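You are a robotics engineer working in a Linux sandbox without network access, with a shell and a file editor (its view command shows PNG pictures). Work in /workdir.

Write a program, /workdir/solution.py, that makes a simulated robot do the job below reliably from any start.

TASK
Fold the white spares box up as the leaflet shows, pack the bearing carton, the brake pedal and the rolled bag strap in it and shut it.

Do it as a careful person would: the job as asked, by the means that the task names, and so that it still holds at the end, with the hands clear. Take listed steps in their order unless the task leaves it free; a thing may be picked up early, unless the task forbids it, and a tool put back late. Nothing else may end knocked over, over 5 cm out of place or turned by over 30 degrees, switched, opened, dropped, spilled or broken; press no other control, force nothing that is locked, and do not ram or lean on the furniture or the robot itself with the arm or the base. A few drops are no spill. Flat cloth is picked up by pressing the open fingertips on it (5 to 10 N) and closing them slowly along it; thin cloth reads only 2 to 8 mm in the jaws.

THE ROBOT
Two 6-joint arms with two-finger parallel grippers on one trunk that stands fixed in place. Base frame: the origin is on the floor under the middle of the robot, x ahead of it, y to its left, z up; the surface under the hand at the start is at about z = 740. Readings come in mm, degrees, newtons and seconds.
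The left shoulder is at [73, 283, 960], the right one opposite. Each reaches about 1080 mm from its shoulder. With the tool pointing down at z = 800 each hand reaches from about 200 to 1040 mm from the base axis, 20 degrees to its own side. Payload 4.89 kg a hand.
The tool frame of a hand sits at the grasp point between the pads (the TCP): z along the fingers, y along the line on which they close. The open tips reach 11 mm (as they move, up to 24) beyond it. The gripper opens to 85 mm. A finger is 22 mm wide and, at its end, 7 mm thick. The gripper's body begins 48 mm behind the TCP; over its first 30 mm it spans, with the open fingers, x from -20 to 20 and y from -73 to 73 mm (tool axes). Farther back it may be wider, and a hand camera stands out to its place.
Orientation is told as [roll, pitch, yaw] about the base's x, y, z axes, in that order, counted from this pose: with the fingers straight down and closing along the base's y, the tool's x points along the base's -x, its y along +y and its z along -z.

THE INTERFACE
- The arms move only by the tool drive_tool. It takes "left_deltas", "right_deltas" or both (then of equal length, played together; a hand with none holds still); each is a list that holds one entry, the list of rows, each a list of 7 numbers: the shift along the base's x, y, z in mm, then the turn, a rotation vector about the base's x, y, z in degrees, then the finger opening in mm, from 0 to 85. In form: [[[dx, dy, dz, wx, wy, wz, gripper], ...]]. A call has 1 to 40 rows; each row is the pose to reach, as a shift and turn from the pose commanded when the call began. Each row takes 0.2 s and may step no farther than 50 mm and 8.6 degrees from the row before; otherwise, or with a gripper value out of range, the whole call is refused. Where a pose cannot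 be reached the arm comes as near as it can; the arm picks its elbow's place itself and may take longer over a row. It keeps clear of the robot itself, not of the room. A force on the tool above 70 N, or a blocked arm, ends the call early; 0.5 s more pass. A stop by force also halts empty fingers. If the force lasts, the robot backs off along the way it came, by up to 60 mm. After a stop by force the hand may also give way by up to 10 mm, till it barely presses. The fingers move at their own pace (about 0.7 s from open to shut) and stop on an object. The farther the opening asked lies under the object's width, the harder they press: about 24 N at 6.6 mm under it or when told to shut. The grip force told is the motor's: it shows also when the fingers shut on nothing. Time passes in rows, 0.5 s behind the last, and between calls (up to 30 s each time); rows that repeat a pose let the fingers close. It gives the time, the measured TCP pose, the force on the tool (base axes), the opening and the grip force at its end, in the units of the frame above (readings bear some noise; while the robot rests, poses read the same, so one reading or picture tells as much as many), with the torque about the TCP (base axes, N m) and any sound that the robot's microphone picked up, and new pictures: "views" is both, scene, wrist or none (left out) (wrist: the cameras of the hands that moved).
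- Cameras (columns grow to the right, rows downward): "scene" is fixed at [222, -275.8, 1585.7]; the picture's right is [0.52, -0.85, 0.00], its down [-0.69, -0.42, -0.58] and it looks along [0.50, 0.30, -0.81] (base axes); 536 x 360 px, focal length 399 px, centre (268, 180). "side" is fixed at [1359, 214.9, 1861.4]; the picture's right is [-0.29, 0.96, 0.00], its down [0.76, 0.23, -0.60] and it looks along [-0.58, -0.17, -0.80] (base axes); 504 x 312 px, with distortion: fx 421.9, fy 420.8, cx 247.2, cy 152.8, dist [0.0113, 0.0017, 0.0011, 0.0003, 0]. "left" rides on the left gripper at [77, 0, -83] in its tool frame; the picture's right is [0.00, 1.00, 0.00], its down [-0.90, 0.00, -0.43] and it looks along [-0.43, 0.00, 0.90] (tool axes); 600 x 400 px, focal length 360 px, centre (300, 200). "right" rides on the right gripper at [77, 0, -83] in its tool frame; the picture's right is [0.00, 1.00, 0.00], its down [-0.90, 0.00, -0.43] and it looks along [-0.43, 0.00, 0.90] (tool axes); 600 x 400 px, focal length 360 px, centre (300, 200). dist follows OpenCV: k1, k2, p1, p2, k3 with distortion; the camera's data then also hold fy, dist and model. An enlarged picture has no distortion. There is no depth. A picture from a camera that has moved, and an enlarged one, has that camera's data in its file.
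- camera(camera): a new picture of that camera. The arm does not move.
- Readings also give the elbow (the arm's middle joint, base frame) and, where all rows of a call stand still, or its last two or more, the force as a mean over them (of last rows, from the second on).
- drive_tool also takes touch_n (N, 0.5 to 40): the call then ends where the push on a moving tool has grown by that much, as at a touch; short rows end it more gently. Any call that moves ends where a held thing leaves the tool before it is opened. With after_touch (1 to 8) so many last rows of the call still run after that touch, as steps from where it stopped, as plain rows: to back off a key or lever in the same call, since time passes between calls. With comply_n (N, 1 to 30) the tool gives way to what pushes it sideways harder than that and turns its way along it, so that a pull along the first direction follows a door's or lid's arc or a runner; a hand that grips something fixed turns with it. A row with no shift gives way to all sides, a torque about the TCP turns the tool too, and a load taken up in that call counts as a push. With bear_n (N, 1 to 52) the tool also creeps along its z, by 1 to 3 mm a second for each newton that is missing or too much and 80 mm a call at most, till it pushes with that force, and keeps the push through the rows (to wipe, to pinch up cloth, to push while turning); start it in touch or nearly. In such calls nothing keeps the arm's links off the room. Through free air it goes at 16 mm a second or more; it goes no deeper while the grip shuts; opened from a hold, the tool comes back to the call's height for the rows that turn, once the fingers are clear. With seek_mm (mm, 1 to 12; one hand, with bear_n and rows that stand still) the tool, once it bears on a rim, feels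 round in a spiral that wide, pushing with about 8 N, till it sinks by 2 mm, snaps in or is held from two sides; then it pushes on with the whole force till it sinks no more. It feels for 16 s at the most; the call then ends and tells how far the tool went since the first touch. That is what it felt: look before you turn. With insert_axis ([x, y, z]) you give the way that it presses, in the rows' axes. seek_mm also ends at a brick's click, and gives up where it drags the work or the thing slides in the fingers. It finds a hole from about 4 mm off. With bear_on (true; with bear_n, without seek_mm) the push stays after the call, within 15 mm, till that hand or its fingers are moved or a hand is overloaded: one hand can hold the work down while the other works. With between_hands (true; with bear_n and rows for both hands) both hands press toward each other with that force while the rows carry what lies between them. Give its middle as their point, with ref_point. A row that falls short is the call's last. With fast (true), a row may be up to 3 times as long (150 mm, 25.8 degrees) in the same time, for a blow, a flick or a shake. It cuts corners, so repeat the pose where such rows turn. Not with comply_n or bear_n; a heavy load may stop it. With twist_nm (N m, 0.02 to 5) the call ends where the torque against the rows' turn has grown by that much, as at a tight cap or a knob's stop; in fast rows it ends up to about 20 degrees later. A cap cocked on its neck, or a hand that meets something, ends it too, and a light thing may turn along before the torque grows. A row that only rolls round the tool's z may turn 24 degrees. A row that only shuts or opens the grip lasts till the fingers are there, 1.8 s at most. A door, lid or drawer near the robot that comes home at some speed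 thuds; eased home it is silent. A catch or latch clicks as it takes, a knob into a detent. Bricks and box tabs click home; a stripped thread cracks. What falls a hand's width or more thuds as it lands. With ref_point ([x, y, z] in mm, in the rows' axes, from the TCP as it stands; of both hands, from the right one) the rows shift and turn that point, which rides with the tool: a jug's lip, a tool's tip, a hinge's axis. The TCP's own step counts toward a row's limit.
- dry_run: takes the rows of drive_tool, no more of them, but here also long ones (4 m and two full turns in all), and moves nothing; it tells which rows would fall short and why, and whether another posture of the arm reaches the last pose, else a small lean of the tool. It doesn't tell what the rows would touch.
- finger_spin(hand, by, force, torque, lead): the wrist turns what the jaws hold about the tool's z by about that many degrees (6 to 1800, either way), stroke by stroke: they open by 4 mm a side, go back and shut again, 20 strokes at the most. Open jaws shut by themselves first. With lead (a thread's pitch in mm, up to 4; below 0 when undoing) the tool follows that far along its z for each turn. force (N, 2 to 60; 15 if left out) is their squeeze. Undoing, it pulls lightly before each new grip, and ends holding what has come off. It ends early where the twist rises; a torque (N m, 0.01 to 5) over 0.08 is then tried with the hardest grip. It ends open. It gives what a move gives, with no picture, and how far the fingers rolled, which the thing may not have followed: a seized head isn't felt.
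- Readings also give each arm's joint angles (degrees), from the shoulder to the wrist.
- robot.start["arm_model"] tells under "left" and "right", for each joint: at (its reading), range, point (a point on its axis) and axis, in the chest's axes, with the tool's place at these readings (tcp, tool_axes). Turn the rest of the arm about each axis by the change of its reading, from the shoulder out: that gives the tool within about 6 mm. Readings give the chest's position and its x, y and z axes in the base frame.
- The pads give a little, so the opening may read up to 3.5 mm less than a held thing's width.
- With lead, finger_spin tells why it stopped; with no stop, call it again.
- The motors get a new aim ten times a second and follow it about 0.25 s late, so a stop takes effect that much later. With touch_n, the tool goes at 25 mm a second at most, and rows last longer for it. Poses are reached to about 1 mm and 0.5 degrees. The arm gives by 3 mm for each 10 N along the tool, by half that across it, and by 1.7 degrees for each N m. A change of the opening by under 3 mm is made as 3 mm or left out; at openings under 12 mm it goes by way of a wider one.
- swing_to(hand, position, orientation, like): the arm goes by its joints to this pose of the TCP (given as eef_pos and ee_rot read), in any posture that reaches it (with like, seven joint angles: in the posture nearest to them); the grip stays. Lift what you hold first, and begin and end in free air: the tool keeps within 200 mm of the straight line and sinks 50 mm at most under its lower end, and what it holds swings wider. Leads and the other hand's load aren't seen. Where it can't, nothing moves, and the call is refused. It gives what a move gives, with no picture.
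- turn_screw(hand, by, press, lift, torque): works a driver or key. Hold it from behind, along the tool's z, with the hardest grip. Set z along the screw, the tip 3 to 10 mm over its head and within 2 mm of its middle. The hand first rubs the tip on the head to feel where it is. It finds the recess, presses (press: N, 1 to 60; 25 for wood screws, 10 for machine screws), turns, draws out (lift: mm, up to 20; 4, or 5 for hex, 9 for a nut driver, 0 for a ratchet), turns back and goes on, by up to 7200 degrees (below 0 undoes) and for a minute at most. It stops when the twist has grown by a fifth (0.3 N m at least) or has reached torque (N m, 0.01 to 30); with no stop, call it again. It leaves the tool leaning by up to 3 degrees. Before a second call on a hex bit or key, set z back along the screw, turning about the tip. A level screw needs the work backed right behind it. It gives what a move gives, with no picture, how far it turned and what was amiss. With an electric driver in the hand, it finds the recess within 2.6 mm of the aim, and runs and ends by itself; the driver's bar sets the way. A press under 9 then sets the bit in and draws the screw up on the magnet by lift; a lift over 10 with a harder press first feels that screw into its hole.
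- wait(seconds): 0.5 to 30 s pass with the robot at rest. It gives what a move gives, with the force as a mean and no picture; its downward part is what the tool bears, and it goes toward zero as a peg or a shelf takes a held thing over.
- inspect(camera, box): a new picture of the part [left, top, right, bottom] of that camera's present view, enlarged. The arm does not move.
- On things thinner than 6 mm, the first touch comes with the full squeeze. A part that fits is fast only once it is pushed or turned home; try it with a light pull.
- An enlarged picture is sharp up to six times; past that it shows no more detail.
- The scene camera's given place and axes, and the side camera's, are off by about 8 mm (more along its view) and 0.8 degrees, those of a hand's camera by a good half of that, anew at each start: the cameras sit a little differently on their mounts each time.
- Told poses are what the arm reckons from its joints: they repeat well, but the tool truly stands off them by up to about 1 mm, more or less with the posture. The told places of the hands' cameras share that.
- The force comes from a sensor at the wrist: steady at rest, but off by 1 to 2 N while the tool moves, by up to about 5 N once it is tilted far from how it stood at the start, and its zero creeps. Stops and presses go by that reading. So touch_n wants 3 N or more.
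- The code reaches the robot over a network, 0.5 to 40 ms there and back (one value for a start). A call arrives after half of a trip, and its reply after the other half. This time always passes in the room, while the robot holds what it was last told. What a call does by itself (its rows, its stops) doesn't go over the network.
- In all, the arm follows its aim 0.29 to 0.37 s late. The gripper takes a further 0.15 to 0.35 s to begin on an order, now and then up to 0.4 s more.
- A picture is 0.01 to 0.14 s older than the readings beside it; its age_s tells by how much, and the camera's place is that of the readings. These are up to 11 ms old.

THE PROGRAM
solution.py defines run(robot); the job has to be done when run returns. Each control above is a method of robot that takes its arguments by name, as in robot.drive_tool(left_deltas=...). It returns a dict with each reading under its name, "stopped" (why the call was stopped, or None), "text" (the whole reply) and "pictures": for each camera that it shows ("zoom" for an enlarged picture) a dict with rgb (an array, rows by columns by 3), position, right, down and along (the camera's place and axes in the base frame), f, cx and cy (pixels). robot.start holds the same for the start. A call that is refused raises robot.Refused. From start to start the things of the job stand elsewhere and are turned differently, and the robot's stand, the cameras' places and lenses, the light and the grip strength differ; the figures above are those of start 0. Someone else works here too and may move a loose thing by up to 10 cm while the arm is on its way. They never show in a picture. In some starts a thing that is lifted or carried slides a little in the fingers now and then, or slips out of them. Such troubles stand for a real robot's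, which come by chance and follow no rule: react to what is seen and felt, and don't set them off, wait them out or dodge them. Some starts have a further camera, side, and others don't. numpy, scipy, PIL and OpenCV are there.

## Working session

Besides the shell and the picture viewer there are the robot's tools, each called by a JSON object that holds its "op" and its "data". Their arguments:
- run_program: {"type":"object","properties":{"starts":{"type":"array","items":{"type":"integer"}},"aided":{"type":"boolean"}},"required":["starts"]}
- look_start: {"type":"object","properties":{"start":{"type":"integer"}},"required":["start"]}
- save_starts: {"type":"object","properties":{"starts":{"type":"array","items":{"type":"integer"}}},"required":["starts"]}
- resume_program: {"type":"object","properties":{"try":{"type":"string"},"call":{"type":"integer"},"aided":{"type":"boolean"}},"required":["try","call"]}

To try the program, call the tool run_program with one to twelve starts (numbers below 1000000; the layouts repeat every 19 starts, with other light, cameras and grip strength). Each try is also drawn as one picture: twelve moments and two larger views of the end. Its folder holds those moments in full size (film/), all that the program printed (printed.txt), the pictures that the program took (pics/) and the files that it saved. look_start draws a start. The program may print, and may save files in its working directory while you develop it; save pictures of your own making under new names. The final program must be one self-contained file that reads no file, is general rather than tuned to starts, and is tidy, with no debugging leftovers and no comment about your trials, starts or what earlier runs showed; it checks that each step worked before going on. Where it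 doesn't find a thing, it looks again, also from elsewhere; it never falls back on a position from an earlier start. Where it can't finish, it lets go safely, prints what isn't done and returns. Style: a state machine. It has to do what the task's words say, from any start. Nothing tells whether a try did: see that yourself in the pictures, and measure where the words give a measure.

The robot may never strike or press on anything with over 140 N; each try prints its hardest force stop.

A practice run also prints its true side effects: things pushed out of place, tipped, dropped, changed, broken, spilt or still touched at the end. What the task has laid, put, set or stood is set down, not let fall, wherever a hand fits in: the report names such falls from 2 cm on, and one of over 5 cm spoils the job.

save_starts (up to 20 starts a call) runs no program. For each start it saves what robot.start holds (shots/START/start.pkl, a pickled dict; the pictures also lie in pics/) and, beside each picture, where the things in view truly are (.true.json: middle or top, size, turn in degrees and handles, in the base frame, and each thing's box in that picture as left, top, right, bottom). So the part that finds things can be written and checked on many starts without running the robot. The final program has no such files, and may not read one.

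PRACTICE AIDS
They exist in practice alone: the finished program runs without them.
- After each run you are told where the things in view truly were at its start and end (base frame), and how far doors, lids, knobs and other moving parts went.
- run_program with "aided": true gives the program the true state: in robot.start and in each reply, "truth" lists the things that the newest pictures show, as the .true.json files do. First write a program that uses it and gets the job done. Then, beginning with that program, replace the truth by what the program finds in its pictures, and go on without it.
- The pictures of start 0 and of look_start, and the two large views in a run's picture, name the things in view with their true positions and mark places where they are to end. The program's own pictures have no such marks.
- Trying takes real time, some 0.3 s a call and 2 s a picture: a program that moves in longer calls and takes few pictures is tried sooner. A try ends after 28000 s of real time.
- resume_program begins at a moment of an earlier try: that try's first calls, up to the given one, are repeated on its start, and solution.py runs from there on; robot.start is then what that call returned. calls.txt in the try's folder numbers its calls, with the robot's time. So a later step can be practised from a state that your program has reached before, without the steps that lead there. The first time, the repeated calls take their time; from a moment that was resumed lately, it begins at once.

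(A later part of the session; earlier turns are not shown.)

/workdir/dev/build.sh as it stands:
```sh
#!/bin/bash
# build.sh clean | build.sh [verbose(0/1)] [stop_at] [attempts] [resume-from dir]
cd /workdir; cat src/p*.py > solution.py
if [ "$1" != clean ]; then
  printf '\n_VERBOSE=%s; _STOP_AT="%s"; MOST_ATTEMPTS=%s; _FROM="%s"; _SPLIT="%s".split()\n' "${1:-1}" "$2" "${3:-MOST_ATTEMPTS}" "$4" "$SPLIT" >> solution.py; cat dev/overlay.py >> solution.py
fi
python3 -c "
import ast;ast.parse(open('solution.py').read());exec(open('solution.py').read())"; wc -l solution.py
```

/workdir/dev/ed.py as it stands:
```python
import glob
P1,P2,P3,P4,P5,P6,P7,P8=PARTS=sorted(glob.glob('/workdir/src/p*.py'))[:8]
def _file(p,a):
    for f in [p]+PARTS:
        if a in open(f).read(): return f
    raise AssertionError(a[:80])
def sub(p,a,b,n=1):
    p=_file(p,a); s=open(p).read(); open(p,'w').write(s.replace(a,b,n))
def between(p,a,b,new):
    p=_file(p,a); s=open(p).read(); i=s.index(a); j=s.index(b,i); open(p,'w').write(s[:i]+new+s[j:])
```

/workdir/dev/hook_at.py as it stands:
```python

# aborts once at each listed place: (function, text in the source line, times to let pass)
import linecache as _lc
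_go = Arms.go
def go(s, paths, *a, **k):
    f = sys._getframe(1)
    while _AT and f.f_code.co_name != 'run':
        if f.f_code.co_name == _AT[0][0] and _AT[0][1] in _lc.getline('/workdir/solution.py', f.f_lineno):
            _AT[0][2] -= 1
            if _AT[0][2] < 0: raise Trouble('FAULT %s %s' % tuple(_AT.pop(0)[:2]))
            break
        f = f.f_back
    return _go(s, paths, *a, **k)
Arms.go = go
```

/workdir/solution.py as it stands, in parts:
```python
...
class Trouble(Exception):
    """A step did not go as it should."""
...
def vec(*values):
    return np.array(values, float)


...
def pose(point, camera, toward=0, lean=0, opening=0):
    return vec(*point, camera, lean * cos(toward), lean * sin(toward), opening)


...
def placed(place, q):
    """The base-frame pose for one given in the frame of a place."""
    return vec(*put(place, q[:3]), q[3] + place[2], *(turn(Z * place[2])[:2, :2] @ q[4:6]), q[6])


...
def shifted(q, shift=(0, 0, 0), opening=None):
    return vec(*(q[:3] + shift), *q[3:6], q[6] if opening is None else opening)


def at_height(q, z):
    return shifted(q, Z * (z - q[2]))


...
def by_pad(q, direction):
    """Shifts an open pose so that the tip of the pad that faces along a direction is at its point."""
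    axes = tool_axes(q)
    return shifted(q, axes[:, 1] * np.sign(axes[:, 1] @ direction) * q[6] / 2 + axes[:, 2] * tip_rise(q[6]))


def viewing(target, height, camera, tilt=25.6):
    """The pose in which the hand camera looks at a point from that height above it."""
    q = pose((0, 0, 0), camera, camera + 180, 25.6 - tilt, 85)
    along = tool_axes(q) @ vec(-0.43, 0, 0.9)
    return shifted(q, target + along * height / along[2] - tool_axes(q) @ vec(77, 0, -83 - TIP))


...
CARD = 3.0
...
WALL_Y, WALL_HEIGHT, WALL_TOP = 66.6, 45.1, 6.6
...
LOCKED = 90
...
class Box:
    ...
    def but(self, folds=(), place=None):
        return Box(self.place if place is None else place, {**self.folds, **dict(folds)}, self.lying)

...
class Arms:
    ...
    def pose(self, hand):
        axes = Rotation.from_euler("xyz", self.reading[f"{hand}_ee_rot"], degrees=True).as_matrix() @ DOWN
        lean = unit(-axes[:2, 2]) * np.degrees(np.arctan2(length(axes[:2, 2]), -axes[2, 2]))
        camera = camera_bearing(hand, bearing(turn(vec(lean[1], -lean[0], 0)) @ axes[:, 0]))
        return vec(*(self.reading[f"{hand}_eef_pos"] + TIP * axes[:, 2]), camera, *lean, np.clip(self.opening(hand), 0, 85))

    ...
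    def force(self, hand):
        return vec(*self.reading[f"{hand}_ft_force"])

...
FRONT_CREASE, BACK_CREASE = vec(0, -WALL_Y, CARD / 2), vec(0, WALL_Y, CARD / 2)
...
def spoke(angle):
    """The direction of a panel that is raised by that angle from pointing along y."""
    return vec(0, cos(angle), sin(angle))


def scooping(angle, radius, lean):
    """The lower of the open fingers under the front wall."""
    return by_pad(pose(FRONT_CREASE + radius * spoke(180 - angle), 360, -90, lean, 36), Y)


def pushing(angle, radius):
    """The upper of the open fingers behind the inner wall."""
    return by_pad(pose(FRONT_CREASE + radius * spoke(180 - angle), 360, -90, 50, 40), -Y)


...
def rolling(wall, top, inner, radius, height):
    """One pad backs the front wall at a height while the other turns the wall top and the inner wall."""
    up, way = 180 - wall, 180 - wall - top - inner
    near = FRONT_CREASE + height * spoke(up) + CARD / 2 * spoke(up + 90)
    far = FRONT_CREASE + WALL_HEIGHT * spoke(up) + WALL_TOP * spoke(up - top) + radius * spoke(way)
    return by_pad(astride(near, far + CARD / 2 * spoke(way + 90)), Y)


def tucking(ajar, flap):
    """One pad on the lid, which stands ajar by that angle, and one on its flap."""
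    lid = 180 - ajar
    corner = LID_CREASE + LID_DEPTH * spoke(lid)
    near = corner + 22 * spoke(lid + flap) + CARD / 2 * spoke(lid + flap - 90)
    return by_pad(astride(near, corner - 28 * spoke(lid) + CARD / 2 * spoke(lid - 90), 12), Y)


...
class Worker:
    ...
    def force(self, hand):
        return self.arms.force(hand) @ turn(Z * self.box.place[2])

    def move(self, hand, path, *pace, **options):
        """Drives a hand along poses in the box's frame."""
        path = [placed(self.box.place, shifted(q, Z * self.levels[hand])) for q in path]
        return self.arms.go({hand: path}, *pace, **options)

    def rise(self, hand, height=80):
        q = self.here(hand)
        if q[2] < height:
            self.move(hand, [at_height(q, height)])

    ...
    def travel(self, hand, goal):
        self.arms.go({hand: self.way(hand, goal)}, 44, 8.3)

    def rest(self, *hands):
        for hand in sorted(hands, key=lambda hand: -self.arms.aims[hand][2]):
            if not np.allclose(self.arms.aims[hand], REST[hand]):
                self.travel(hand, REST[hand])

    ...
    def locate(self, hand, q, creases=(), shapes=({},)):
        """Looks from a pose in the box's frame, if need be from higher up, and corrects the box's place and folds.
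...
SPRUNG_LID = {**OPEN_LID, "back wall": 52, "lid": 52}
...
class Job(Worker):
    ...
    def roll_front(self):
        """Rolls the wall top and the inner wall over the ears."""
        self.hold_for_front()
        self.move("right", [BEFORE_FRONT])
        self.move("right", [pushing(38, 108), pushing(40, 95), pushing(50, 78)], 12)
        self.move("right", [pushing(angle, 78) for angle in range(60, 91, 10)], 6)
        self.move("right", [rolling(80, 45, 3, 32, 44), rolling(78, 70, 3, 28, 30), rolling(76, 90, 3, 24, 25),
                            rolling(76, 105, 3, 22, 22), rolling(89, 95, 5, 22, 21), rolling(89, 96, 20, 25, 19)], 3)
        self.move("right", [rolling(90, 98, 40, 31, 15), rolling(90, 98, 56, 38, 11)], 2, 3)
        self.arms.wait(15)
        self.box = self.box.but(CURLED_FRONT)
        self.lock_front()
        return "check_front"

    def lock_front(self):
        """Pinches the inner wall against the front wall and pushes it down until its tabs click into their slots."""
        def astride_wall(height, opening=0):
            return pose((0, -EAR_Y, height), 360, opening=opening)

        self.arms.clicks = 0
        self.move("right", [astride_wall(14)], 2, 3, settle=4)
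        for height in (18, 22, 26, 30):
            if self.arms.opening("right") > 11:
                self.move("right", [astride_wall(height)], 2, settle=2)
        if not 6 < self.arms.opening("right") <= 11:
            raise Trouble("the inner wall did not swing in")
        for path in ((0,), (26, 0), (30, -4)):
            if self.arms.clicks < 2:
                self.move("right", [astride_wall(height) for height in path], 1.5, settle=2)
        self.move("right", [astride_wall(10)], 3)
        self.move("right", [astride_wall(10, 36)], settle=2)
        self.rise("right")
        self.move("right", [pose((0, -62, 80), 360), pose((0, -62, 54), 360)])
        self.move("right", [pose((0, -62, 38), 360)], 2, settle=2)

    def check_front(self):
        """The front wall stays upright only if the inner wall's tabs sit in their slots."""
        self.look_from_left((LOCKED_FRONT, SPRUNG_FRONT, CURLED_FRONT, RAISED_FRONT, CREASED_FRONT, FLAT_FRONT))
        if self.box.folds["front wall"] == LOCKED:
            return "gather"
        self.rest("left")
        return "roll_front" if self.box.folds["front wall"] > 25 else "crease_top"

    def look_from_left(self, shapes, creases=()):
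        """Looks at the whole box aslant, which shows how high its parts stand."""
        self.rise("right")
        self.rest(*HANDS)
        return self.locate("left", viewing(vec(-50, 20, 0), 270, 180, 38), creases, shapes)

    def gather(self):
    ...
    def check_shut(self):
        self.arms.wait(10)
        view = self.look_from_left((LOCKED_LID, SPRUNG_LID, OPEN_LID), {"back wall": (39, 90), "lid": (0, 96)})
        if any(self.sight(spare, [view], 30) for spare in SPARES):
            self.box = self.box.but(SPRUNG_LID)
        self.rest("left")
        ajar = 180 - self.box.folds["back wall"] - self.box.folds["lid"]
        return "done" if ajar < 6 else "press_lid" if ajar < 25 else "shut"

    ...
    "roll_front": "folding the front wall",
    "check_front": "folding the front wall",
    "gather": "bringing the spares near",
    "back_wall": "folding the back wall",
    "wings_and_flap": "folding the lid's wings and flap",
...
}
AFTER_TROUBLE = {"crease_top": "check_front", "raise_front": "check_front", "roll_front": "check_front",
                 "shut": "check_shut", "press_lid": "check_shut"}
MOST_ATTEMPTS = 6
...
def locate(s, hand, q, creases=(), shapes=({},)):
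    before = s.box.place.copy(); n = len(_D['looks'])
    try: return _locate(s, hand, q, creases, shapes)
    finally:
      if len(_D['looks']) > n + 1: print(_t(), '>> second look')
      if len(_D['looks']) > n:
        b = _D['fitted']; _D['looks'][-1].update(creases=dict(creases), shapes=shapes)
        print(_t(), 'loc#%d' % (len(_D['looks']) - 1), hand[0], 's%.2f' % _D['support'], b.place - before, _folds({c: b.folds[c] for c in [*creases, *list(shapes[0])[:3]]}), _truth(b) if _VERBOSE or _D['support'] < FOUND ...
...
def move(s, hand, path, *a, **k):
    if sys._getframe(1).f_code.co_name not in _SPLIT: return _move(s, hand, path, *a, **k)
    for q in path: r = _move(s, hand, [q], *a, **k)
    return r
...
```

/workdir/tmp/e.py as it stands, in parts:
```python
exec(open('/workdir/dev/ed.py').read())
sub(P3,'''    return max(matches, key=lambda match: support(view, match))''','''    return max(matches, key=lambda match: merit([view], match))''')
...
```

```bash
cd /workdir; cut -c1-190 runs/048_start28/log.txt | sed 's/lbe.. //; s/rbe.. //'; cat dev/tr.py
```

```text
resumed /workdir/runs/045_start28/states.pkl front
[180 421] loc#0 r s0.86 [-0.6  0.3  0.1]  | true d[-0.3 -1. ] yaw+0.2 lfe79 ls86 rfe81 rs87
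[183 429] loc#1 l s1.00 [-1.9 -0.9 -0.2]  | true d[0.1 1.1] yaw+0.4 lfe79 ls86 rfe81 rs87
[187 436] hold l F[ 1.7  2.2 40.5] at[ 0.5  0.6 -0.1]
[190 439] loc#2 r s0.80 [2.  1.  0.2]  | true d[-0.8 -2. ] yaw+0.2 lfe79 ls86 rfe81 rs87
[191 442] lift_edge r wall top TROUBLE level -0.6
Trouble while folding the front wall: FAULT crease_top lift_edge.
[209 481] ===== recover -> None cpu4
[212 484] loc#7 l s0.98 [-0.9  0.2 -0.1]  | true d[-1.2 -0.4] yaw+0.4 lfe79 ls86 rfe81
[214 489] ===== check_front -> crease_top cpu1
[217 494] loc#8 r s0.87 [1.  1.3 0.1]  | true d[-0.7 -2. ] yaw+0.3 lfe79 ls86 rfe81 rs87
[220 502] loc#9 l s1.00 [-2.4 -1.3 -0.1]  | true d[-0.4  0.8] yaw+0.4 lfe79 ls86 rfe81 rs87
[224 509] hold l F[ 1.4  1.6 40.4] at[ 0.4 -0.5  0.7]
[227 512] loc#10 r s0.81 [2.4 1.1 0.2]  | true d[-1.  -1.9] yaw+0.3 lfe79 ls86 rfe80 rs87
[233 524] lift_edge r wall top True level -0.6
[237 529] loc#11 l s0.98 [-4.1  0.2 -0.2]  | true d[0.1 1.1] yaw-0.5 lfe79 ls86 rfe80 rs87 wt19
[241 538] hold l F[ 1.8 -0.9 30.8] at[-0.3 -0.3  0.6]
[244 540] loc#12 r s0.95 [2.7 1.1 0. ] wt17 | true d[-0.6 -1.7] yaw-0.6 lfe79 ls86 rfe80 rs87 wt19
[245 541] ===== crease_top -> raise_front cpu4
Trouble while folding the front wall: FAULT raise_front self.move("right", arc.
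[265 583] ===== recover -> None cpu5
[268 587] loc#17 l s0.95 [-1.   0.1 -0. ] wt22 | true d[-0.6 -0.1] yaw-0.5 lfe79 ls86 rfe80 wt19
[270 592] ===== check_front -> crease_top cpu1
[273 597] loc#18 r s0.96 [ 1.   0.8 -0. ] wt17 | true d[-0.5 -1.3] yaw-0.5 lfe79 ls86 rfe80 rs87 wt19
[274 598] ===== crease_top -> raise_front cpu0
[277 605] loc#19 l s0.97 [-1.9 -0.9 -0.1]  | true d[-0.1  0.7] yaw-0.5 lfe79 ls86 rfe80 rs87 wt19
[281 612] hold l F[ 0.3  1.9 30.8] at[-0.2 -0.1  0.3]
[290 638] loc#20 r s0.72 [ 3.2 -0.5  0.1] fw42 wt35 | true d[-2.4 -1.7] yaw-0.5 fw42 lfe80 ls84 rfe81 rs85 wt34
[291 641] ===== raise_front -> roll_front cpu3
Trouble while folding the front wall: FAULT roll_front rolling(80, 45.
[312 687] ===== recover -> None cpu4
[315 691] loc#25 l s0.99 [-0.5 -0.5  0.2] fw40 wt37 | true d[-1.5 -0. ] yaw-0.7 fw42 lfe79 ls83 rfe81 wt34
[317 696] ===== check_front -> roll_front cpu1
[320 702] loc#26 l s0.98 [-1.4  0.4 -0.3]  | true d[-0.4  0.9] yaw-0.4 fw42 lfe79 ls83 rfe81 rs84 wt34
[324 710] hold l F[ 0.6  2.  30.2] at[ 0.5 -0.2  0.4]
[330 744] lock_front 0 clicks TROUBLE >>
Trouble while folding the front wall: FAULT lock_front astride_wall(14).
[348 782] ===== recover -> None cpu5
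[351 786] loc#31 l s0.97 [-0.4 -1.5  0.5] fw51 iw28 wt62 | true d[-1.4 -0.1] yaw-0.7 fw51 iw32 lfe87 ls90 rfe88 wt58
[353 790] ===== check_front -> roll_front cpu1
[356 797] loc#32 l s0.94 [-1.6  1.  -0.4]  | true d[0.3 0.6] yaw-0.4 fw51 iw32 lfe87 ls90 rfe88 rs90 wt58
[360 804] hold l F[-1.4  0.  30.3] at[ 0.3 -0.1  0.6]
[371 848] lock_front 0 clicks TROUBLE >>
Trouble while folding the front wall: the inner wall did not swing in.
[373 852] STOP stopped in row 4 (right hand): the held thing left the tool; the commanded pose is now the measured one
[390 890] ===== recover -> None cpu5
[393 894] loc#37 l s0.92 [-0.9 -1.5  0.3] fw51 iw37 wt65 | true d[-1.2 -0.6] yaw-0.6 fw52 iw43 lfe88 ls90 rfe88 wt58
[395 899] ===== check_front -> roll_front cpu1
[398 905] loc#38 l s0.97 [-1.6  0.3 -0.3]  | true d[-0.1  0.5] yaw-0.3 fw52 iw43 lfe88 ls90 rfe88 rs90 wt58
[402 913] hold l F[ 3.2  0.6 30.2] at[-0.  -0.1  0.3]
[413 957] lock_front 0 clicks TROUBLE >>
Trouble while folding the front wall: the inner wall did not swing in.
[431 995] ===== recover -> None cpu5
[434 999] loc#43 l s0.83 [-0.9 -1.4  0.3] fw50 iw48 wt69 | true d[-1.5  0.4] yaw-0.6 fw52 iw58 lfe87 ls90 rfe87 wt57
[436 1004] ===== check_front -> roll_front cpu1
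[439 1010] loc#44 l s0.98 [-1.4  0.2 -0.3]  | true d[-0.5  1.4] yaw-0.3 fw52 iw58 lfe87 ls90 rfe87 rs90 wt57
[443 1017] hold l F[ 0.3  1.  29.9] at[ 0.5 -0.2  0.5]
[452 1058] STOP stopped in row 4 (right hand): the held thing left the tool; the commanded pose is now the measured one
[455 1062] lock_front 0 clicks TROUBLE >>
Trouble while folding the front wall: the inner wall did not swing in.
[473 1099] ===== recover -> None cpu4
[476 1103] loc#49 l s0.96 [-1.1 -0.1  0. ] fw90 iw90 wt90 | true d[-0.1  0.1] yaw-0.2 fw90 iw100 lfe90 ls90 rfe90 wt79
[477 1105] ===== check_front -> gather cpu1
exit 
# tr.py run first last : trace of drive calls in the box frame
exec(open('/workdir/dev/vlib.py').read())
d=glob.glob(f'/workdir/runs/{sys.argv[1]}*')[0]; K=pickle.load(open(d+'/looks.pkl','rb'))
A=Arms.__new__(Arms)
for c,st,r in pickle.load(open(d+'/trace.pkl','rb')):
    if int(sys.argv[2])<=c<=int(sys.argv[3]):
        nx=[l for l in K if l['call']>c and l['box']] or K[-1:]; pl=nx[0]['box'][0]; A.reading=r
        print(c,'%.0f'%r['t'],*[' '.join(f"{h[0]}{unplaced(pl,A.pose(h))[[0,1,2,4,5]].round(1)} F{(A.force(h)@turn(Z*pl[2])).round(1)} o{r[h+'_opening']:.1f} g{r[h+'_grip_force']:.0f}".split()) for h in HANDS if A.pose(h)[2]<900 and h[0] in (sys.argv+['lr'])[4]],(r['stopped'] or '')[:30],' '.join(w for w in r.get('folds','').split() if 'be' not in w))
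```

```bash
cd /workdir; python3 dev/tr.py 048 324 331 r; echo; python3 dev/tr.py 048 360 374 r; echo;  python3 dev/tr.py 048 443 458 r; echo; python3 dev/tr.py 045_start28 214 228 r; head -5 runs/048_start28/calls.txt; wc -l runs/048_start28/calls.txt
```

```text
324 710  fw42 lfe79 ls83 rfe81 rs84 wt34
325 714 r[ -0.4 -160.3 89.3 -0.1 -45. ] F[0.6 0.3 0.1] o35.9 g0  fw42 lfe79 ls83 rfe81 rs84 wt34
326 716 r[ 0.2 -128.7 44.7 0.1 -50. ] F[ 0.5 -0.7 -0.4] o40.0 g0  fw42 lfe79 ls83 rfe81 rs84 wt34
327 720 r[ 0.1 -79.1 63.2 0.1 -50. ] F[ 0.3 -0.9 -0.1] o39.5 g0  fw71 iw2 lfe86 ls82 rfe86 rs84 wt41
328 725 r[ -0.2 -52.3 30.2 -0.1 -28.2] F[1.6 1.9 4.8] o34.3 g2  fw87 iw12 lfe89 ls90 rfe89 rs90 wt98
329 728 r[ -0.5 -55.3 14. -0.1 0.6] F[0.2 3.3 3.8] o25.5 g1  fw88 iw56 lfe90 ls90 rfe90 rs90 wt98
331 745 r[ -0.6 -55.5 14.3 -0.2 0.7] F[ 1.4 4.9 -0.3] o26.0 g2  fw88 iw56 lfe90 ls90 rfe90 rs90 wt97

360 804  fw51 iw32 lfe87 ls90 rfe88 rs90 wt57
361 809 r[ -0.7 -160.4 88.9 -0.1 -44.8] F[ 0.5 0.4 -0.1] o37.2 g0  fw51 iw32 lfe87 ls90 rfe88 rs90 wt57
362 812 r[ -0.1 -128.8 44.1 -0.3 -49.8] F[ 0.9 -0.3 0.2] o40.0 g0  fw51 iw32 lfe87 ls90 rfe88 rs90 wt57
363 815 r[ -0.4 -78.7 62.5 -0.3 -49.9] F[ 0.5 0.2 -0.2] o40.0 g0  fw51 iw32 lfe87 ls90 rfe88 rs90 wt57
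364 820 r[ -0.3 -53.7 29.1 0.1 -27.8] F[ 1.5 -3.1 4.3] o38.7 g4  fw90 iw40 lfe90 ls90 rfe90 rs90 wt86
365 823 r[ -0.4 -60.6 18.8 -0.2 0.2] F[ 0.3 -21.2 20.5] o45.2 g20  fw91 iw60 lfe92 ls90 rfe92 rs90 wt96
367 841 r[ -0.6 -60.3 18.3 -0.2 -0.9] F[1. 6.2 8.4] o44.7 g20  fw90 iw61 lfe90 ls90 rfe90 rs90 wt96
368 843 r[ -0.6 -61.5 19.5 -0.1 -0.6] F[1.4 4.9 2.8] o42.9 g20  fw90 iw71 lfe90 ls90 rfe90 rs90 wt90
369 844 r[ -0.5 -61.7 23.4 -0.1 -0.6] F[1.5 3.8 3. ] o38.7 g21  fw90 iw73 lfe90 ls90 rfe90 rs90 wt88
370 846 r[ -0.6 -62.1 28.6 0.2 -0.3] F[-0.2 3.5 6. ] o33.3 g16  fw88 iw76 lfe90 ls90 rfe90 rs90 wt87
371 848 r[ -0.6 -61.4 34.4 -0.1 -0.5] F[1.5 3.7 9.6] o25.2 g17  fw88 iw76 lfe90 ls90 rfe90 rs90 wt87
372 851 r[ -0.9 -61.4 36.7 -0.1 -0.7] F[ 1.2 -0.4 5.5] o39.3 g3  fw85 iw51 lfe89 ls90 rfe89 rs90 wt80
373 852 r[ -0.4 -61.2 76.9 -0.1 -0.7] F[ 1.3 1. -0.5] o36.9 g0 stopped in row 4 (right hand): fw52 iw43 lfe88 ls90 rfe88 rs90 wt58
374 854 r[ -0.3 -61.5 114.1 -0.1 -0.8] F[ 1. 1. -1.2] o36.9 g0  fw52 iw43 lfe88 ls90 rfe88 rs90 wt58

443 1017  fw52 iw58 lfe87 ls90 rfe87 rs90 wt57
444 1022 r[ -0.2 -160.8 89.5 -0.1 -45. ] F[ 1.1 0.1 -0.1] o36.9 g0  fw52 iw58 lfe87 ls90 rfe87 rs90 wt57
445 1025 r[ -0.1 -128.7 44.9 0. -50. ] F[0.8 0.3 0.6] o40.0 g0  fw52 iw58 lfe87 ls90 rfe87 rs90 wt57
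446 1028 r[ -0.6 -79.4 63.1 0.1 -50. ] F[ 0.7 0.9 -0.2] o40.0 g0  fw52 iw58 lfe87 ls90 rfe87 rs90 wt57
447 1034 r[ -0.5 -54.3 29. 0.2 -27.9] F[1.6 0.1 3.7] o37.7 g2  fw90 iw62 lfe90 ls90 rfe90 rs90 wt71
448 1036 r[ -0.6 -61.2 17.5 0. 0.1] F[ 2.6 -21.7 15.5] o43.9 g19  fw91 iw79 lfe92 ls90 rfe92 rs90 wt82
450 1054 r[ -0.9 -61.6 17.8 -0. -1. ] F[2.4 3.8 7.1] o39.5 g18  fw90 iw96 lfe90 ls90 rfe90 rs90 wt73
451 1056 r[ -0.8 -63.2 18.9 -0. -0.5] F[ 0.6 -1.9 3.1] o34.3 g16  fw91 iw110 lfe90 ls90 rfe90 rs90 wt68
452 1058 r[ 0. -63.2 21.5 0. 0. ] F[ 1.1 1.2 -0.4] o34.3 g16 stopped in row 4 (right hand): fw90 iw102 lfe90 ls90 rfe90 rs90 wt76
453 1059 r[ -0.2 -63.4 21.7 -0.1 0. ] F[ 1.1 1.1 -0.4] o34.3 g16  fw90 iw102 lfe90 ls90 rfe90 rs90 wt77
454 1060 r[ -0.1 -63.1 25.7 -0.1 0. ] F[ 1.1 0.7 -0.8] o34.3 g17  fw90 iw101 lfe90 ls90 rfe90 rs90 wt78
455 1062 r[ -0.5 -63.3 29. -0.1 0. ] F[ 0.8 1.2 -0.5] o34.3 g16  fw90 iw101 lfe90 ls90 rfe90 rs90 wt78
456 1063 r[ -0.6 -63.3 29.5 -0.1 -0.1] F[ 1. 1.4 -0.3] o47.3 g0  fw90 iw101 lfe90 ls90 rfe90 rs90 wt78
457 1065 r[ -0.7 -63.6 109.2 -0.1 -0.1] F[ 0.6 0.9 -1.3] o46.8 g0  fw90 iw100 lfe90 ls90 rfe90 rs90 wt78
458 1067 r[ -0.4 -63.3 108.9 -0.1 0. ] F[ 0.7 0.9 -1. ] o46.8 g0  fw90 iw100 lfe90 ls90 rfe90 rs90 wt79

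214 492 r[ 0. -136.6 88.6 0.2 -45. ] F[-0.3 -0.2 -0.5] o36.4 g0  fw46 lfe81 ls84 rfe82 rs85 wt29
215 494 r[ -0.5 -128.6 44.6 0.2 -49.8] F[ 0.8 -0.4 -1.1] o39.5 g0  fw46 lfe81 ls84 rfe82 rs85 wt29
216 497 r[ -0.2 -78.9 62.9 0.2 -49.8] F[-0.4 -1.8 -0.5] o39.5 g0  fw78 lfe87 ls83 rfe88 rs84 wt33
217 503 r[ -0.4 -52.7 29.6 0.2 -27.9] F[1.1 2. 3.3] o35.1 g3  fw90 iw11 lfe90 ls90 rfe90 rs90 wt97
218 505 r[ -0.4 -55.2 14.9 -0.1 0.6] F[0.5 1. 4.9] o26.8 g2  fw90 iw51 lfe90 ls90 rfe90 rs90 wt98
220 523 r[ -0.2 -60.4 15.3 0. -1.3] F[0.5 8.2 0.8] o17.9 g29  fw88 iw81 lfe90 ls90 rfe90 rs90 wt84
221 526 r[ -0.1 -64.4 16.2 -0. 0.1] F[-0.2 -2.5 -4.1] o9.1 g29  fw90 iw108 lfe90 ls90 rfe90 rs90 wt72
222 529 r[ -0.4 -64.3 15.1 -0.2 0.3] F[ 0.7 -12.6 37.1] o9.1 g30  fw90 iw100 lfe90 ls90 rfe90 rs90 wt80
223 530 r[ -0.4 -64.3 15.1 -0.1 0.1] F[-0.8 -5.3 13.6] o9.1 g29  fw90 iw100 lfe90 ls90 rfe90 rs90 wt81
224 533 r[ -0.1 -64.3 14.8 -0.1 0.1] F[0.9 0.7 0. ] o36.4 g0  fw89 iw98 lfe90 ls90 rfe90 rs90 wt81
225 534 r[ -0.2 -63.7 79.7 -0.1 -0. ] F[0.5 0.6 0.2] o36.4 g0  fw89 iw98 lfe90 ls90 rfe90 rs90 wt81
226 535 r[ -0.1 -62.4 53.7 -0.1 -0. ] F[-0.2 1. -0.3] o0.0 g26  fw89 iw98 lfe90 ls90 rfe90 rs90 wt81
227 538 r[ 0.1 -61. 47.5 -0.2 -0.1] F[ 1.2 -3.9 21.4] o0.0 g26  fw91 iw89 lfe90 ls90 rfe90 rs90 wt90
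1 3.1 s drive_tool
2 4.1 s wait
3 4.1 s camera
4 5.2 s wait
5 5.2 s camera
477 runs/048_start28/calls.txt
```

```bash
cd /workdir; python3 - <<'EOF'
exec(open('dev/ed.py').read())
sub(P6,'''def scooping(angle, radius, lean):
    """The lower of the open fingers under the front wall."""
    return by_pad(pose(FRONT_CREASE + radius * spoke(180 - angle), 360, -90, lean, 36), Y)
''','''def scooping(angle, radius, lean, opening=36):
    """The lower of the open fingers under the front wall."""
    return by_pad(pose(FRONT_CREASE + radius * spoke(180 - angle), 360, -90, lean, opening), Y)
''')
between(P8,'''        self.move("right", [pushing(38, 108)''','''        self.move("right", [rolling(90, 98, 40''','''        if self.box.folds["inner wall"] < 20:
            self.move("right", [pushing(38, 108), pushing(40, 95), pushing(50, 78)], 12)
            self.move("right", [pushing(angle, 78) for angle in range(60, 91, 10)], 6)
            first = [rolling(80, 45, 3, 32, 44), rolling(78, 70, 3, 28, 30)]
        else:  # it is curled from an earlier attempt, so only the front wall can be pushed
            self.move("right", [scooping(30, 80, 50, 76), scooping(35, 44, 50, 76)], 12)
            first = [scooping(angle, 30, 55, 70) for angle in (50, 65, 78)]
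        self.move("right", first + [rolling(76, 90, 3, 24, 25), rolling(76, 105, 3, 22, 22),
                                    rolling(89, 95, 5, 22, 21), rolling(89, 96, 20, 25, 19)], 3)
''')
EOF
SPLIT="roll_front" dev/build.sh 1 gather 1 048_start28; sed -i 's/MOST_ATTEMPTS=1;/MOST_ATTEMPTS=1;/' solution.py
```

```text
1894 solution.py
```

{"op": "resume_program", "data": {"try": "048_start28", "call": 353, "aided": true}}

```text
start 28: the program ran to its end; ended at 877 s after 35 calls; force stops 0; side effects: none; picture: runs/049_start28/film.png
truly, at the start (base frame, mm): white spares box middle [667.0, 21.0, 741.0], turned -120.0 degrees; bearing carton middle [401.0, -40.0, 749.0], turned 109.0 degrees; white spares box inside top [669.0, 20.0, 743.0], turned -120.0 degrees; brake pedal middle [677.0, -262.0, 748.0], turned -179.0 degrees; rolled bag strap middle [852.0, 116.0, 749.0], turned -82.0 degrees; white spares box left front ear middle [645.0, 166.0, 741.0], turned to -0.0 degrees (shut 90.0, open 0.0); white spares box left side middle [724.0, 120.0, 741.0], turned to 0.0 degrees (shut 90.0, open 0.0); white spares box left back ear middle [801.0, 76.0, 741.0], turned to 0.0 degrees (shut 90.0, open 0.0); white spares box wall top middle [568.0, 79.0, 741.0], turned to -0.0 degrees (shut 90.0, open 0.0); white spares box right back ear middle [687.0, -122.0, 741.0], turned to 0.0 degrees (shut 90.0, open 0.0); white spares box front wall middle [590.0, 66.0, 741.0], turned to -0.0 degrees (shut 90.0, open 0.0); white spares box inner wall middle [546.0, 92.0, 741.0], turned to -0.0 degrees (shut 90.0, open 0.0); white spares box right side middle [610.0, -78.0, 741.0], turned to 0.0 degrees (shut 90.0, open 0.0); white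 spares box right lid wing middle [768.0, -157.0, 742.0], turned to 0.0 degrees (shut 90.0, open 0.0); white spares box right front ear middle [531.0, -32.0, 741.0], turned to -0.0 degrees (shut 90.0, open 0.0); box leaflet middle [931.0, -244.0, 873.0], turned -137.0 degrees
truly, at the end (base frame, mm): white spares box middle [563.0, 1.0, 741.0], turned -55.0 degrees; bearing carton middle [603.0, -232.0, 749.0], turned 125.0 degrees; white spares box inside top [564.0, 2.0, 743.0], turned -55.0 degrees; brake pedal middle [677.0, -262.0, 748.0], turned -179.0 degrees; rolled bag strap middle [892.0, 164.0, 749.0], turned -77.0 degrees; white spares box left side middle [511.0, 76.0, 764.0], turned to 90.3 degrees (shut 90.0, open 0.0); white spares box left back ear middle [581.0, 94.0, 764.0], turned to 78.7 degrees (shut 90.0, open 0.0); white spares box left front ear middle [475.0, 17.0, 764.0], turned to 89.6 degrees (shut 90.0, open 0.0); white spares box wall top middle [510.0, -35.0, 787.0], turned to 89.5 degrees (shut 90.0, open 0.0); white spares box inner wall middle [513.0, -33.0, 764.0], turned to 89.6 degrees (shut 90.0, open 0.0); white spares box front wall middle [508.0, -37.0, 764.0], turned to 89.3 degrees (shut 90.0, open 0.0); white spares box left lid wing middle [649.0, 186.0, 742.0], turned to 0.0 degrees (shut 90.0, open 0.0); white spares box back wall middle [636.0, 52.0, 742.0], turned to 0.2 degrees (shut 90.0, open 0.0); white spares box right back ear middle [656.0, -15.0, 764.0], turned to 79.6 degrees (shut 90.0, open 0.0); white spares box right front ear middle [546.0, -87.0, 764.0], turned to 89.6 degrees (shut 90.0, open 0.0); white spares box lid middle [705.0, 99.0, 742.0], turned to -0.2 degrees (shut 90.0, open 0.0)
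truly, parts that move: white spares box left front ear turns from 90 (shut) to 0 (open) degrees: -0 at the start, -0 to 90 on the way, 89.6 at the end; white spares box left side turns from 90 (shut) to 0 (open) degrees: 0 at the start, 0 to 90.3 on the way, 90.3 at the end; white spares box left back ear turns from 90 (shut) to 0 (open) degrees: 0 at the start, 0 to 78.9 on the way, 78.7 at the end; white spares box wall top turns from 90 (shut) to 0 (open) degrees: -0 at the start, -0 to 98.1 on the way, 89.5 at the end; white spares box right back ear turns from 90 (shut) to 0 (open) degrees: 0 at the start, 0 to 79.8 on the way, 79.6 at the end; white spares box front wall turns from 90 (shut) to 0 (open) degrees: -0 at the start, -0 to 90.6 on the way, 89.3 at the end; white spares box inner wall turns from 90 (shut) to 0 (open) degrees: -0 at the start, -1.1 to 108.6 on the way, 89.6 at the end; white spares box right side turns from 90 (shut) to 0 (open) degrees: 0 at the start, 0 to 90.4 on the way, 90.3 at the end
[388 877] exit
```

```bash
cd /workdir; cut -c1-170 runs/049_start28/log.txt; python3 dev/tr.py 049 358 390 lr | cut -c1-200
```

```text
resumed /workdir/runs/048_start28/states.pkl roll_front
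[356 796] loc#0 l s0.95 [-1.8  0.4 -0.4]  | true d[-0.   1.1] yaw-0.4 fw52 iw30 lbe79 lfe88 ls90 rbe80 rfe88 rs90 wt58
[360 803] hold l F[ 3.   0.6 29.9] at[ 0.4 -0.4  0.3]
[380 859] lock_front 2 clicks 
[381 860] ===== roll_front -> check_front cpu1
[387 875] loc#1 l s0.96 [-0.5  1.   0.1] fw90 iw90 wt90 | true d[-0.3  0.8] yaw+0.5 fw89 iw90 lbe79 lfe90 ls90 rbe80 rfe90 wt90
[388 877] ===== check_front -> gather cpu1
exit 
358 800 l[ 0.4 34.4 8.1 0.1 28. ] F[1. 0.8 0.7] o0.0 g26 stopped in row 14 (left hand): fw52 iw30 lfe88 ls90 rfe88 rs90 wt58
359 802 l[ 0.5 34.6 7.1 -0.1 27.9] F[-4.7 0.1 30.8] o0.0 g26  fw52 iw30 lfe88 ls90 rfe88 rs90 wt58
360 803 l[ 0.4 34.6 7. -0.6 27.8] F[ 3. 0.6 29.9] o0.0 g26  fw52 iw30 lfe88 ls90 rfe88 rs90 wt58
361 808 l[ 0.4 34.6 7. -0.6 27.8] F[ 2.8 0.5 30.1] o0.0 g26 r[ 0.1 -160.8 89.3 -0.2 -45. ] F[ 0.4 0.6 -0.1] o35.6 g0  fw52 iw30 lfe88 ls90 rfe88 rs90 wt58
362 810 l[ 0.4 34.6 7. -0.6 27.8] F[ 2.9 0.1 30.4] o0.0 g26 r[ -0.3 -104.8 64.5 -0.2 -50. ] F[ 0.4 -0.3 0. ] o76.4 g0  fw52 iw30 lfe88 ls90 rfe88 rs90 wt58
363 811 l[ 0.3 34.6 7. -0.6 27.8] F[ 2.9 0.5 30.2] o0.0 g26 r[ 0.2 -71.5 49.5 -0.2 -50. ] F[0.5 0. 0.5] o76.4 g0  fw52 iw30 lfe88 ls90 rfe88 rs90 wt58
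364 813 l[ 0.3 34.6 7. -0.6 27.8] F[ 2.9 0.5 30.7] o0.0 g26 r[ -0.2 -60. 48.3 -0.2 -55.2] F[ 0.4 0.9 -0.5] o71.5 g0  fw52 iw30 lfe88 ls90 rfe88 rs90 wt58
365 814 l[ 0.3 34.6 7. -0.6 27.8] F[ 2.9 0.3 30.2] o0.0 g26 r[ -0.2 -54.1 52.8 -0.1 -55.1] F[-0.5 -1.4 -1.3] o71.5 g1  fw60 iw30 lfe88 ls90 rfe88 rs90 wt58
366 815 l[ 0.3 34.6 7. -0.6 27.8] F[ 2.8 0.6 30. ] o0.0 g26 r[ -0.1 -48.1 55.3 -0.3 -55. ] F[ 2.5 -1.8 -0.5] o72.0 g2  fw72 iw30 lfe89 ls90 rfe89 rs90 wt58
367 819 l[ 0.3 34.6 7. -0.6 27.8] F[ 2.9 0.7 30.2] o0.0 g26 r[ -0.3 -60.9 37.9 -0.1 -46.3] F[0.2 0.2 1.5] o38.5 g0  fw73 iw32 lfe89 ls90 rfe89 rs90 wt68
368 820 l[ 0.3 34.6 7. -0.6 27.8] F[ 2.8 0.7 30.3] o0.0 g26 r[ 0.3 -61.1 33.5 0. -42.7] F[ 1.4 -0. 1.3] o34.1 g1  fw72 iw36 lfe89 ls90 rfe89 rs90 wt79
369 822 l[ 0.2 34.7 7. -0.6 27.8] F[ 2.8 0.9 29.8] o0.0 g26 r[ -0.1 -53.9 31.3 0.1 -36.2] F[ 0.8 -2.1 0.6] o37.7 g3  fw79 iw36 lfe89 ls90 rfe89 rs90 wt77
370 824 l[ 0.2 34.7 7. -0.6 27.8] F[ 2.9 0.8 30.1] o0.0 g26 r[ 0.1 -52.7 27.5 -0. -28.1] F[1.4 0.4 1.8] o34.3 g1  fw83 iw38 lfe89 ls90 rfe89 rs90 wt83
371 826 l[ 0.2 34.6 7. -0.6 27.8] F[ 2.7 0.6 30.2] o0.0 g26 r[ -0.2 -52.7 19.3 -0. -13.6] F[0.3 3.2 1.8] o32.0 g1  fw87 iw50 lfe90 ls90 rfe90 rs90 wt89
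372 828 l[ 0.2 34.6 7. -0.6 27.8] F[ 2.4 0.7 30.4] o0.0 g26 r[ -0.2 -54.7 12.5 -0.1 0.3] F[1.1 3.6 2.1] o26.0 g2  fw88 iw57 lfe90 ls90 rfe90 rs90 wt97
374 847 l[ 0.2 34.1 7.3 -0.6 27.9] F[ 1.9 -0.7 30.9] o0.0 g26 r[ -0.3 -62.7 13.3 0. 0. ] F[1.9 5.1 1.8] o9.1 g25  fw90 iw109 lfe90 ls90 rfe90 rs90 wt72
375 850 l[ 0.2 34. 7.2 -0.6 27.8] F[ 3.1 0.3 29.3] o0.0 g26 r[ -0.3 -62.5 12.2 -0.1 -0.1] F[-0. -3. 32.9] o9.1 g24  fw90 iw99 lfe90 ls90 rfe90 rs90 wt81
376 851 l[ 0.2 34.1 7.3 -0.6 27.9] F[ 2.4 -0.4 30.7] o0.0 g26 r[ -0.2 -62.6 12.2 -0.1 -0.2] F[-0.3 3.2 9.3] o9.1 g25  fw90 iw99 lfe90 ls90 rfe90 rs90 wt82
377 854 l[ 0.2 34.1 7.3 -0.6 27.9] F[ 2.1 -0.7 30.7] o0.0 g26 r[ -0. -62.6 11.7 -0.1 -0.2] F[ 1. 0.9 -0.5] o36.4 g0  fw89 iw97 lfe90 ls90 rfe90 rs90 wt82
378 855 l[ 0.2 34.1 7.3 -0.6 27.9] F[ 1.7 -0.1 30.3] o0.0 g26 r[ 0.1 -63.5 78.4 -0.1 -0.3] F[ 0.5 1.3 -0.1] o36.4 g0  fw89 iw97 lfe90 ls90 rfe90 rs90 wt82
379 856 l[ 0.1 34.1 7.3 -0.6 27.9] F[ 2.1 -0.6 31.2] o0.0 g27 r[ -0.1 -61.7 53.2 -0.1 -0.1] F[ 0.8 0.9 -0.7] o0.0 g26  fw89 iw97 lfe90 ls90 rfe90 rs90 wt82
380 859 l[ 0.1 34.2 7.2 -0.6 27.8] F[ 2.4 0.2 29.9] o0.0 g26 r[ 0.1 -60.6 47.5 -0.1 -0.5] F[ 0.5 -0.1 23.6] o0.0 g26  fw91 iw90 lfe90 ls90 rfe90 rs90 wt89
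382 861 l[ 0.1 34.1 7.3 -0.5 27.9] F[ 1.7 -0.3 30.4] o0.0 g25 r[ 0.4 -62.4 78.7 -0.1 -0.1] F[ 0.9 1. -0.6] o0.0 g26  fw89 iw90 lfe90 ls90 rfe90 rs90 wt90
383 866 l[ 0.1 34.1 7.3 -0.5 27.9] F[ 1.9 -0.3 30.8] o0.0 g26  fw89 iw90 lfe90 ls90 rfe90 rs90 wt90
384 872  ls90 rfe90 wt90
385 874  fw89 iw90 lfe90 ls90 rfe90 wt90
```

```bash
cd /workdir; python3 - <<'EOF'
exec(open('dev/ed.py').read())
sub(P8,'''        self.rise("right")
        self.move("right", [pose((0, -62, 80), 360), pose((0, -62, 54), 360)])
        self.move("right", [pose((0, -62, 38), 360)], 2, settle=2)
''','')
sub(P8,'''        if self.box.folds["front wall"] == LOCKED:
            return "gather"
        self.rest("left")
''','''        if self.box.folds["front wall"] == LOCKED:
            return "seat_front"
''')
sub(P8,'''        return self.locate("left", viewing(vec(-50, 20, 0), 270, 180, 38), creases, shapes)
''','''        view = self.locate("left", viewing(vec(-50, 20, 0), 270, 180, 38), creases, shapes)
        self.rest("left")
        return view

    def seat_front(self):
        """Presses on the wall top, so that the tabs go all the way down."""
        top = pose((0, -62, WALL_HEIGHT + CARD), 360)
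        self.travel("right", placed(self.box.place, at_height(top, 80)))
        self.move("right", [shifted(top, Z * 6)], settle=1)
        free = self.force("right")
        self.move("right", [shifted(top, -Z * 10)], 2, settle=2)
        if (self.force("right") - free)[2] < 10:
            raise Trouble("the wall top is not under the fingers")
        self.rise("right")
        return "gather"
''')
sub(P8,'''            self.box = self.box.but(SPRUNG_LID)
        self.rest("left")
''','''            self.box = self.box.but(SPRUNG_LID)
''')
sub(P8,'''    "check_front": "folding the front wall",
''','''    "check_front": "folding the front wall",
    "seat_front": "folding the front wall",
''')
sub(P8,'''AFTER_TROUBLE = {"crease_top": "check_front", "raise_front": "check_front", "roll_front": "check_front",
                 "shut": "check_shut", "press_lid": "check_shut"}''','''AFTER_TROUBLE = {**dict.fromkeys(("crease_top", "raise_front", "roll_front", "seat_front"), "check_front"),
                 **dict.fromkeys(("shut", "press_lid"), "check_shut")}''')
EOF
grep -n "=====" runs/045_start28/log.txt | tail -4
dev/build.sh 1 "" 12 045_start28; cat dev/hook_at.py >> solution.py; cat >> solution.py <<'EOF'
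_AT=[['shut','shifted(tucking(27, 55), Z',0],['lower_lid','self.move("right", [q]',3],['lower_lid','self.move("right", [q]',5],['lower_lid','self.move("right", [q]',7]]
EOF
```

```text
65:[342 840] ===== stand_up -> pack cpu1
74:[390 934] ===== pack -> shut cpu2
79:[420 1007] ===== shut -> check_shut cpu2
81:[428 1039] ===== check_shut -> done cpu3
1904 solution.py
```

{"op": "resume_program", "data": {"try": "045_start28", "call": 390, "aided": true}}

```text
start 28: the program ran to its end; ended at 1305 s after 147 calls; force stops 0; side effects: none; picture: runs/050_start28/film.png
truly, at the start (base frame, mm): white spares box middle [667.0, 21.0, 741.0], turned -120.0 degrees; bearing carton middle [401.0, -40.0, 749.0], turned 109.0 degrees; white spares box inside top [669.0, 20.0, 743.0], turned -120.0 degrees; brake pedal middle [677.0, -262.0, 748.0], turned -179.0 degrees; rolled bag strap middle [852.0, 116.0, 749.0], turned -82.0 degrees; white spares box left front ear middle [645.0, 166.0, 741.0], turned to -0.0 degrees (shut 90.0, open 0.0); white spares box left side middle [724.0, 120.0, 741.0], turned to 0.0 degrees (shut 90.0, open 0.0); white spares box left back ear middle [801.0, 76.0, 741.0], turned to 0.0 degrees (shut 90.0, open 0.0); white spares box wall top middle [568.0, 79.0, 741.0], turned to -0.0 degrees (shut 90.0, open 0.0); white spares box right back ear middle [687.0, -122.0, 741.0], turned to 0.0 degrees (shut 90.0, open 0.0); white spares box front wall middle [590.0, 66.0, 741.0], turned to -0.0 degrees (shut 90.0, open 0.0); white spares box inner wall middle [546.0, 92.0, 741.0], turned to -0.0 degrees (shut 90.0, open 0.0); white spares box right side middle [610.0, -78.0, 741.0], turned to 0.0 degrees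 (shut 90.0, open 0.0); white spares box right lid wing middle [768.0, -157.0, 742.0], turned to 0.0 degrees (shut 90.0, open 0.0); white spares box right front ear middle [531.0, -32.0, 741.0], turned to -0.0 degrees (shut 90.0, open 0.0); box leaflet middle [931.0, -244.0, 873.0], turned -137.0 degrees
truly, at the end (base frame, mm): white spares box middle [542.0, -14.0, 741.0], turned -54.0 degrees; bearing carton middle [579.0, -53.0, 752.0], turned -144.0 degrees; white spares box inside top [544.0, -13.0, 743.0], turned -54.0 degrees; brake pedal middle [549.0, -13.0, 751.0], turned -144.0 degrees; rolled bag strap middle [520.0, 30.0, 752.0], turned -76.0 degrees; white spares box right front ear middle [528.0, -102.0, 764.0], turned to 89.6 degrees (shut 90.0, open 0.0); white spares box wall top middle [491.0, -51.0, 787.0], turned to 86.5 degrees (shut 90.0, open 0.0); white spares box front wall middle [488.0, -53.0, 764.0], turned to 89.3 degrees (shut 90.0, open 0.0); white spares box right side middle [596.0, -88.0, 764.0], turned to 89.1 degrees (shut 90.0, open 0.0); white spares box right lid wing middle [596.0, -80.0, 771.0], turned to 94.9 degrees (shut 90.0, open 0.0); white spares box lid flap middle [498.0, -46.0, 770.0], turned to 87.3 degrees (shut 90.0, open 0.0); white spares box inner wall middle [494.0, -49.0, 765.0], turned to 92.5 degrees (shut 90.0, open 0.0); white spares box left back ear middle [555.0, 77.0, 764.0], turned to 89.4 degrees (shut 90.0, open 0.0); white spares box left lid wing middle [496.0, 57.0, 771.0], turned to 97.5 degrees (shut 90.0, open 0.0); white spares box left side middle [489.0, 60.0, 764.0], turned to 89.9 degrees (shut 90.0, open 0.0)
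truly, parts that move: white spares box left front ear turns from 90 (shut) to 0 (open) degrees: -0 at the start, -0 to 90.1 on the way, 89.6 at the end; white spares box left side turns from 90 (shut) to 0 (open) degrees: 0 at the start, 0 to 90.3 on the way, 89.9 at the end; white spares box left back ear turns from 90 (shut) to 0 (open) degrees: 0 at the start, 0 to 90 on the way, 89.4 at the end; white spares box wall top turns from 90 (shut) to 0 (open) degrees: -0 at the start, -0.1 to 98.2 on the way, 86.5 at the end; white spares box right back ear turns from 90 (shut) to 0 (open) degrees: 0 at the start, 0 to 90 on the way, 89.3 at the end; white spares box front wall turns from 90 (shut) to 0 (open) degrees: -0 at the start, -0 to 90.6 on the way, 89.3 at the end; white spares box inner wall turns from 90 (shut) to 0 (open) degrees: -0 at the start, -0.1 to 108.5 on the way, 92.5 at the end; white spares box right side turns from 90 (shut) to 0 (open) degrees: 0 at the start, 0 to 90.1 on the way, 89.1 at the end
[405 972] Trouble while shutting the lid: FAULT shut shifted(tucking(27, 55), Z.
[450 1080] Trouble while shutting the lid: FAULT lower_lid self.move("right", [q].
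[497 1191] Trouble while shutting the lid: FAULT lower_lid self.move("right", [q].
[537 1305] The box is folded, packed and shut.
```

```bash
cd /workdir; cut -c1-190 runs/050_start28/log.txt| sed 's/lbe.. //; s/rbe.. //; s/lfe.. //; s/rfe.. //'; python3 dev/tr.py 050 510 537 r | cut -c1-170
```

```text
resumed /workdir/runs/045_start28/states.pkl shut
[393 939] loc#0 r s0.95 [-1.9 -1.5  0.2] bw39 | true d[-2.  -1.4] yaw-0.4 fw89 iw92 ls90 rs89 rw96 wt87
[396 944] loc#1 r s0.83 [ 0.4  0.2 -0.3]  | true d[-2.  -1.9] yaw-0.1 bw42 fw89 iw92 ls90 rs89 wt87
[400 952] hold r F[ 0.4 -0.9 17.1] at[-0.5  0.8 -1. ]
Trouble while shutting the lid: FAULT shut shifted(tucking(27, 55), Z.
[423 1009] ===== recover -> None cpu4
[427 1023] loc#6 l s0.91 [-2.2 -1.6 -0.2] bw95 fl90 li85 | true d[-0.9  0.5] yaw-0.2 bw49 fl50 fw89 iw92 ls90 lw98 li31 rw96 wt86
[429 1028] ===== check_shut -> shut cpu1
[432 1034] loc#7 r s0.80 [1.6 0.9 0.3] bw23 li43 | true d[-1.1 -1.3] yaw-0.5 fl50 fw89 iw92 ls90 lw98 li31 rs89 rw96 wt86
[435 1040] loc#8 r s0.79 [ 0.3 -0.8 -0. ]  | true d[-2.  -1.1] yaw-0.5 fl50 fw89 iw92 ls90 li31 rs89 wt86
[439 1048] hold r F[-0.7 -1.2 16.8] at[ 0.5  1.8 -0.7]
[449 1079] STOP stopped in row 4 (right hand): the held thing left the tool; the commanded pose is now the measured one
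Trouble while shutting the lid: FAULT lower_lid self.move("right", [q].
[468 1118] ===== recover -> None cpu4
[472 1132] loc#13 l s0.90 [-0.8 -0.7 -0.3] bw95 fl90 li85 | true d[-0.   0.5] yaw+0.7 bw51 fl56 fw89 iw92 ls90 lw98 li39 rw96 wt87
[474 1137] ===== check_shut -> shut cpu1
[477 1143] loc#14 r s0.69 [2.2 0.1 0.2] bw38 li52 | true d[-1.2 -1.3] yaw+0.5 fl56 fw89 iw92 ls90 lw98 li39 rs89 rw96 wt87
[480 1149] loc#15 r s0.79 [-0.1  0.   0.3]  | true d[-1.2 -1.2] yaw+0.2 fl56 fw89 iw92 ls90 lw98 li39 rs89 rw96 wt87
[484 1158] hold r F[ 0.4 -1.9 17.4] at[-0.3  0.7 -1.5]
[494 1186] STOP stopped in row 4 (right hand): the held thing left the tool; the commanded pose is now the measured one
Trouble while shutting the lid: FAULT lower_lid self.move("right", [q].
[515 1229] ===== recover -> None cpu4
[519 1243] loc#20 l s0.96 [-12.6 -10.1  -0.1] bw85 fl90 li83 | true d[-2.2  0.7] yaw+0.1 bw86 fl92 fw89 iw92 ls90 lw98 li82 wt86
[521 1252] ===== check_shut -> press_lid cpu5
[530 1281] ===== press_lid -> check_shut cpu0
[535 1300] loc#21 l s0.97 [ 0.3 -0.3  0.3] bw87 fl50 li93 | true d[-1.8  0. ] yaw-0.2 bw87 fl87 fw89 iw92 ls90 lw98 li92 wt86
[537 1305] ===== check_shut -> done cpu1
The box is folded, packed and shut.
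514 1224  fl92 ls90 lw98 li82 rfe90 rs89 rw95
515 1229  fl92 fw89 iw92 ls90 lw98 rfe90 rs89 rw95 wt86
517 1242  bw86 fl92 fw89 iw92 lfe90 ls90 lw98 li82 wt86
520 1251  fl92 fw89 iw92 ls90 lw98 rfe90 rs89 rw95 wt86
522 1257 r[ -0.2 -49.6 135.2 0.1 -25. ] F[1.4 0.2 0.2] o53.6 g0  fl92 fw89 iw92 lfe90 ls90 lw98 li82 rfe90 rs89 rw95 wt86
523 1262 r[ 0.2 -42.5 73. 0.1 -25.1] F[1.8 0.7 0.3] o53.6 g0  fl92 fw89 iw92 lfe90 ls90 lw98 li82 rfe90 rs89 rw95 wt86
524 1264 r[ 0.3 -46.1 61.8 0.1 -25.1] F[ 1.3 0.9 -0.1] o53.6 g0  fl92 fw89 iw92 lfe90 ls90 lw98 li82 rfe90 rs89 rw95 wt86
525 1265 r[ -0.4 -48.9 53.4 0.1 -25.2] F[1. 2.2 2.5] o54.1 g1  fl92 fw89 iw92 lfe90 ls90 lw98 li82 rfe90 rs89 rw95 wt86
526 1267 r[ -0.1 -50.8 43. 0.1 -25.2] F[1.7 0.4 2. ] o54.1 g0  fl90 fw89 iw92 lfe90 ls90 lw98 li87 rfe90 rs89 rw95 wt86
527 1268 r[ 0. -51.3 34. 0.1 -25.1] F[ 1.4 -0.1 0.3] o54.1 g1  fl87 fw89 iw92 lfe90 ls90 lw98 li92 rfe90 rs89 rw95 wt86
529 1280 r[ 0.1 -51.2 98.8 0.1 -25.1] F[ 1.5 0.7 -0.8] o53.6 g0  fl87 fw89 iw92 lfe90 ls90 lw98 li92 rfe90 rs89 rw95 wt86
532 1297  fl87 fw89 iw92 ls90 lw98 rfe90 rs89 rw95 wt86
533 1299  bw87 fl87 fw89 iw92 lfe90 ls90 lw98 li92 wt86
536 1304  fl87 fw89 iw92 ls90 lw98 rfe90 rs89 rw95 wt86
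```

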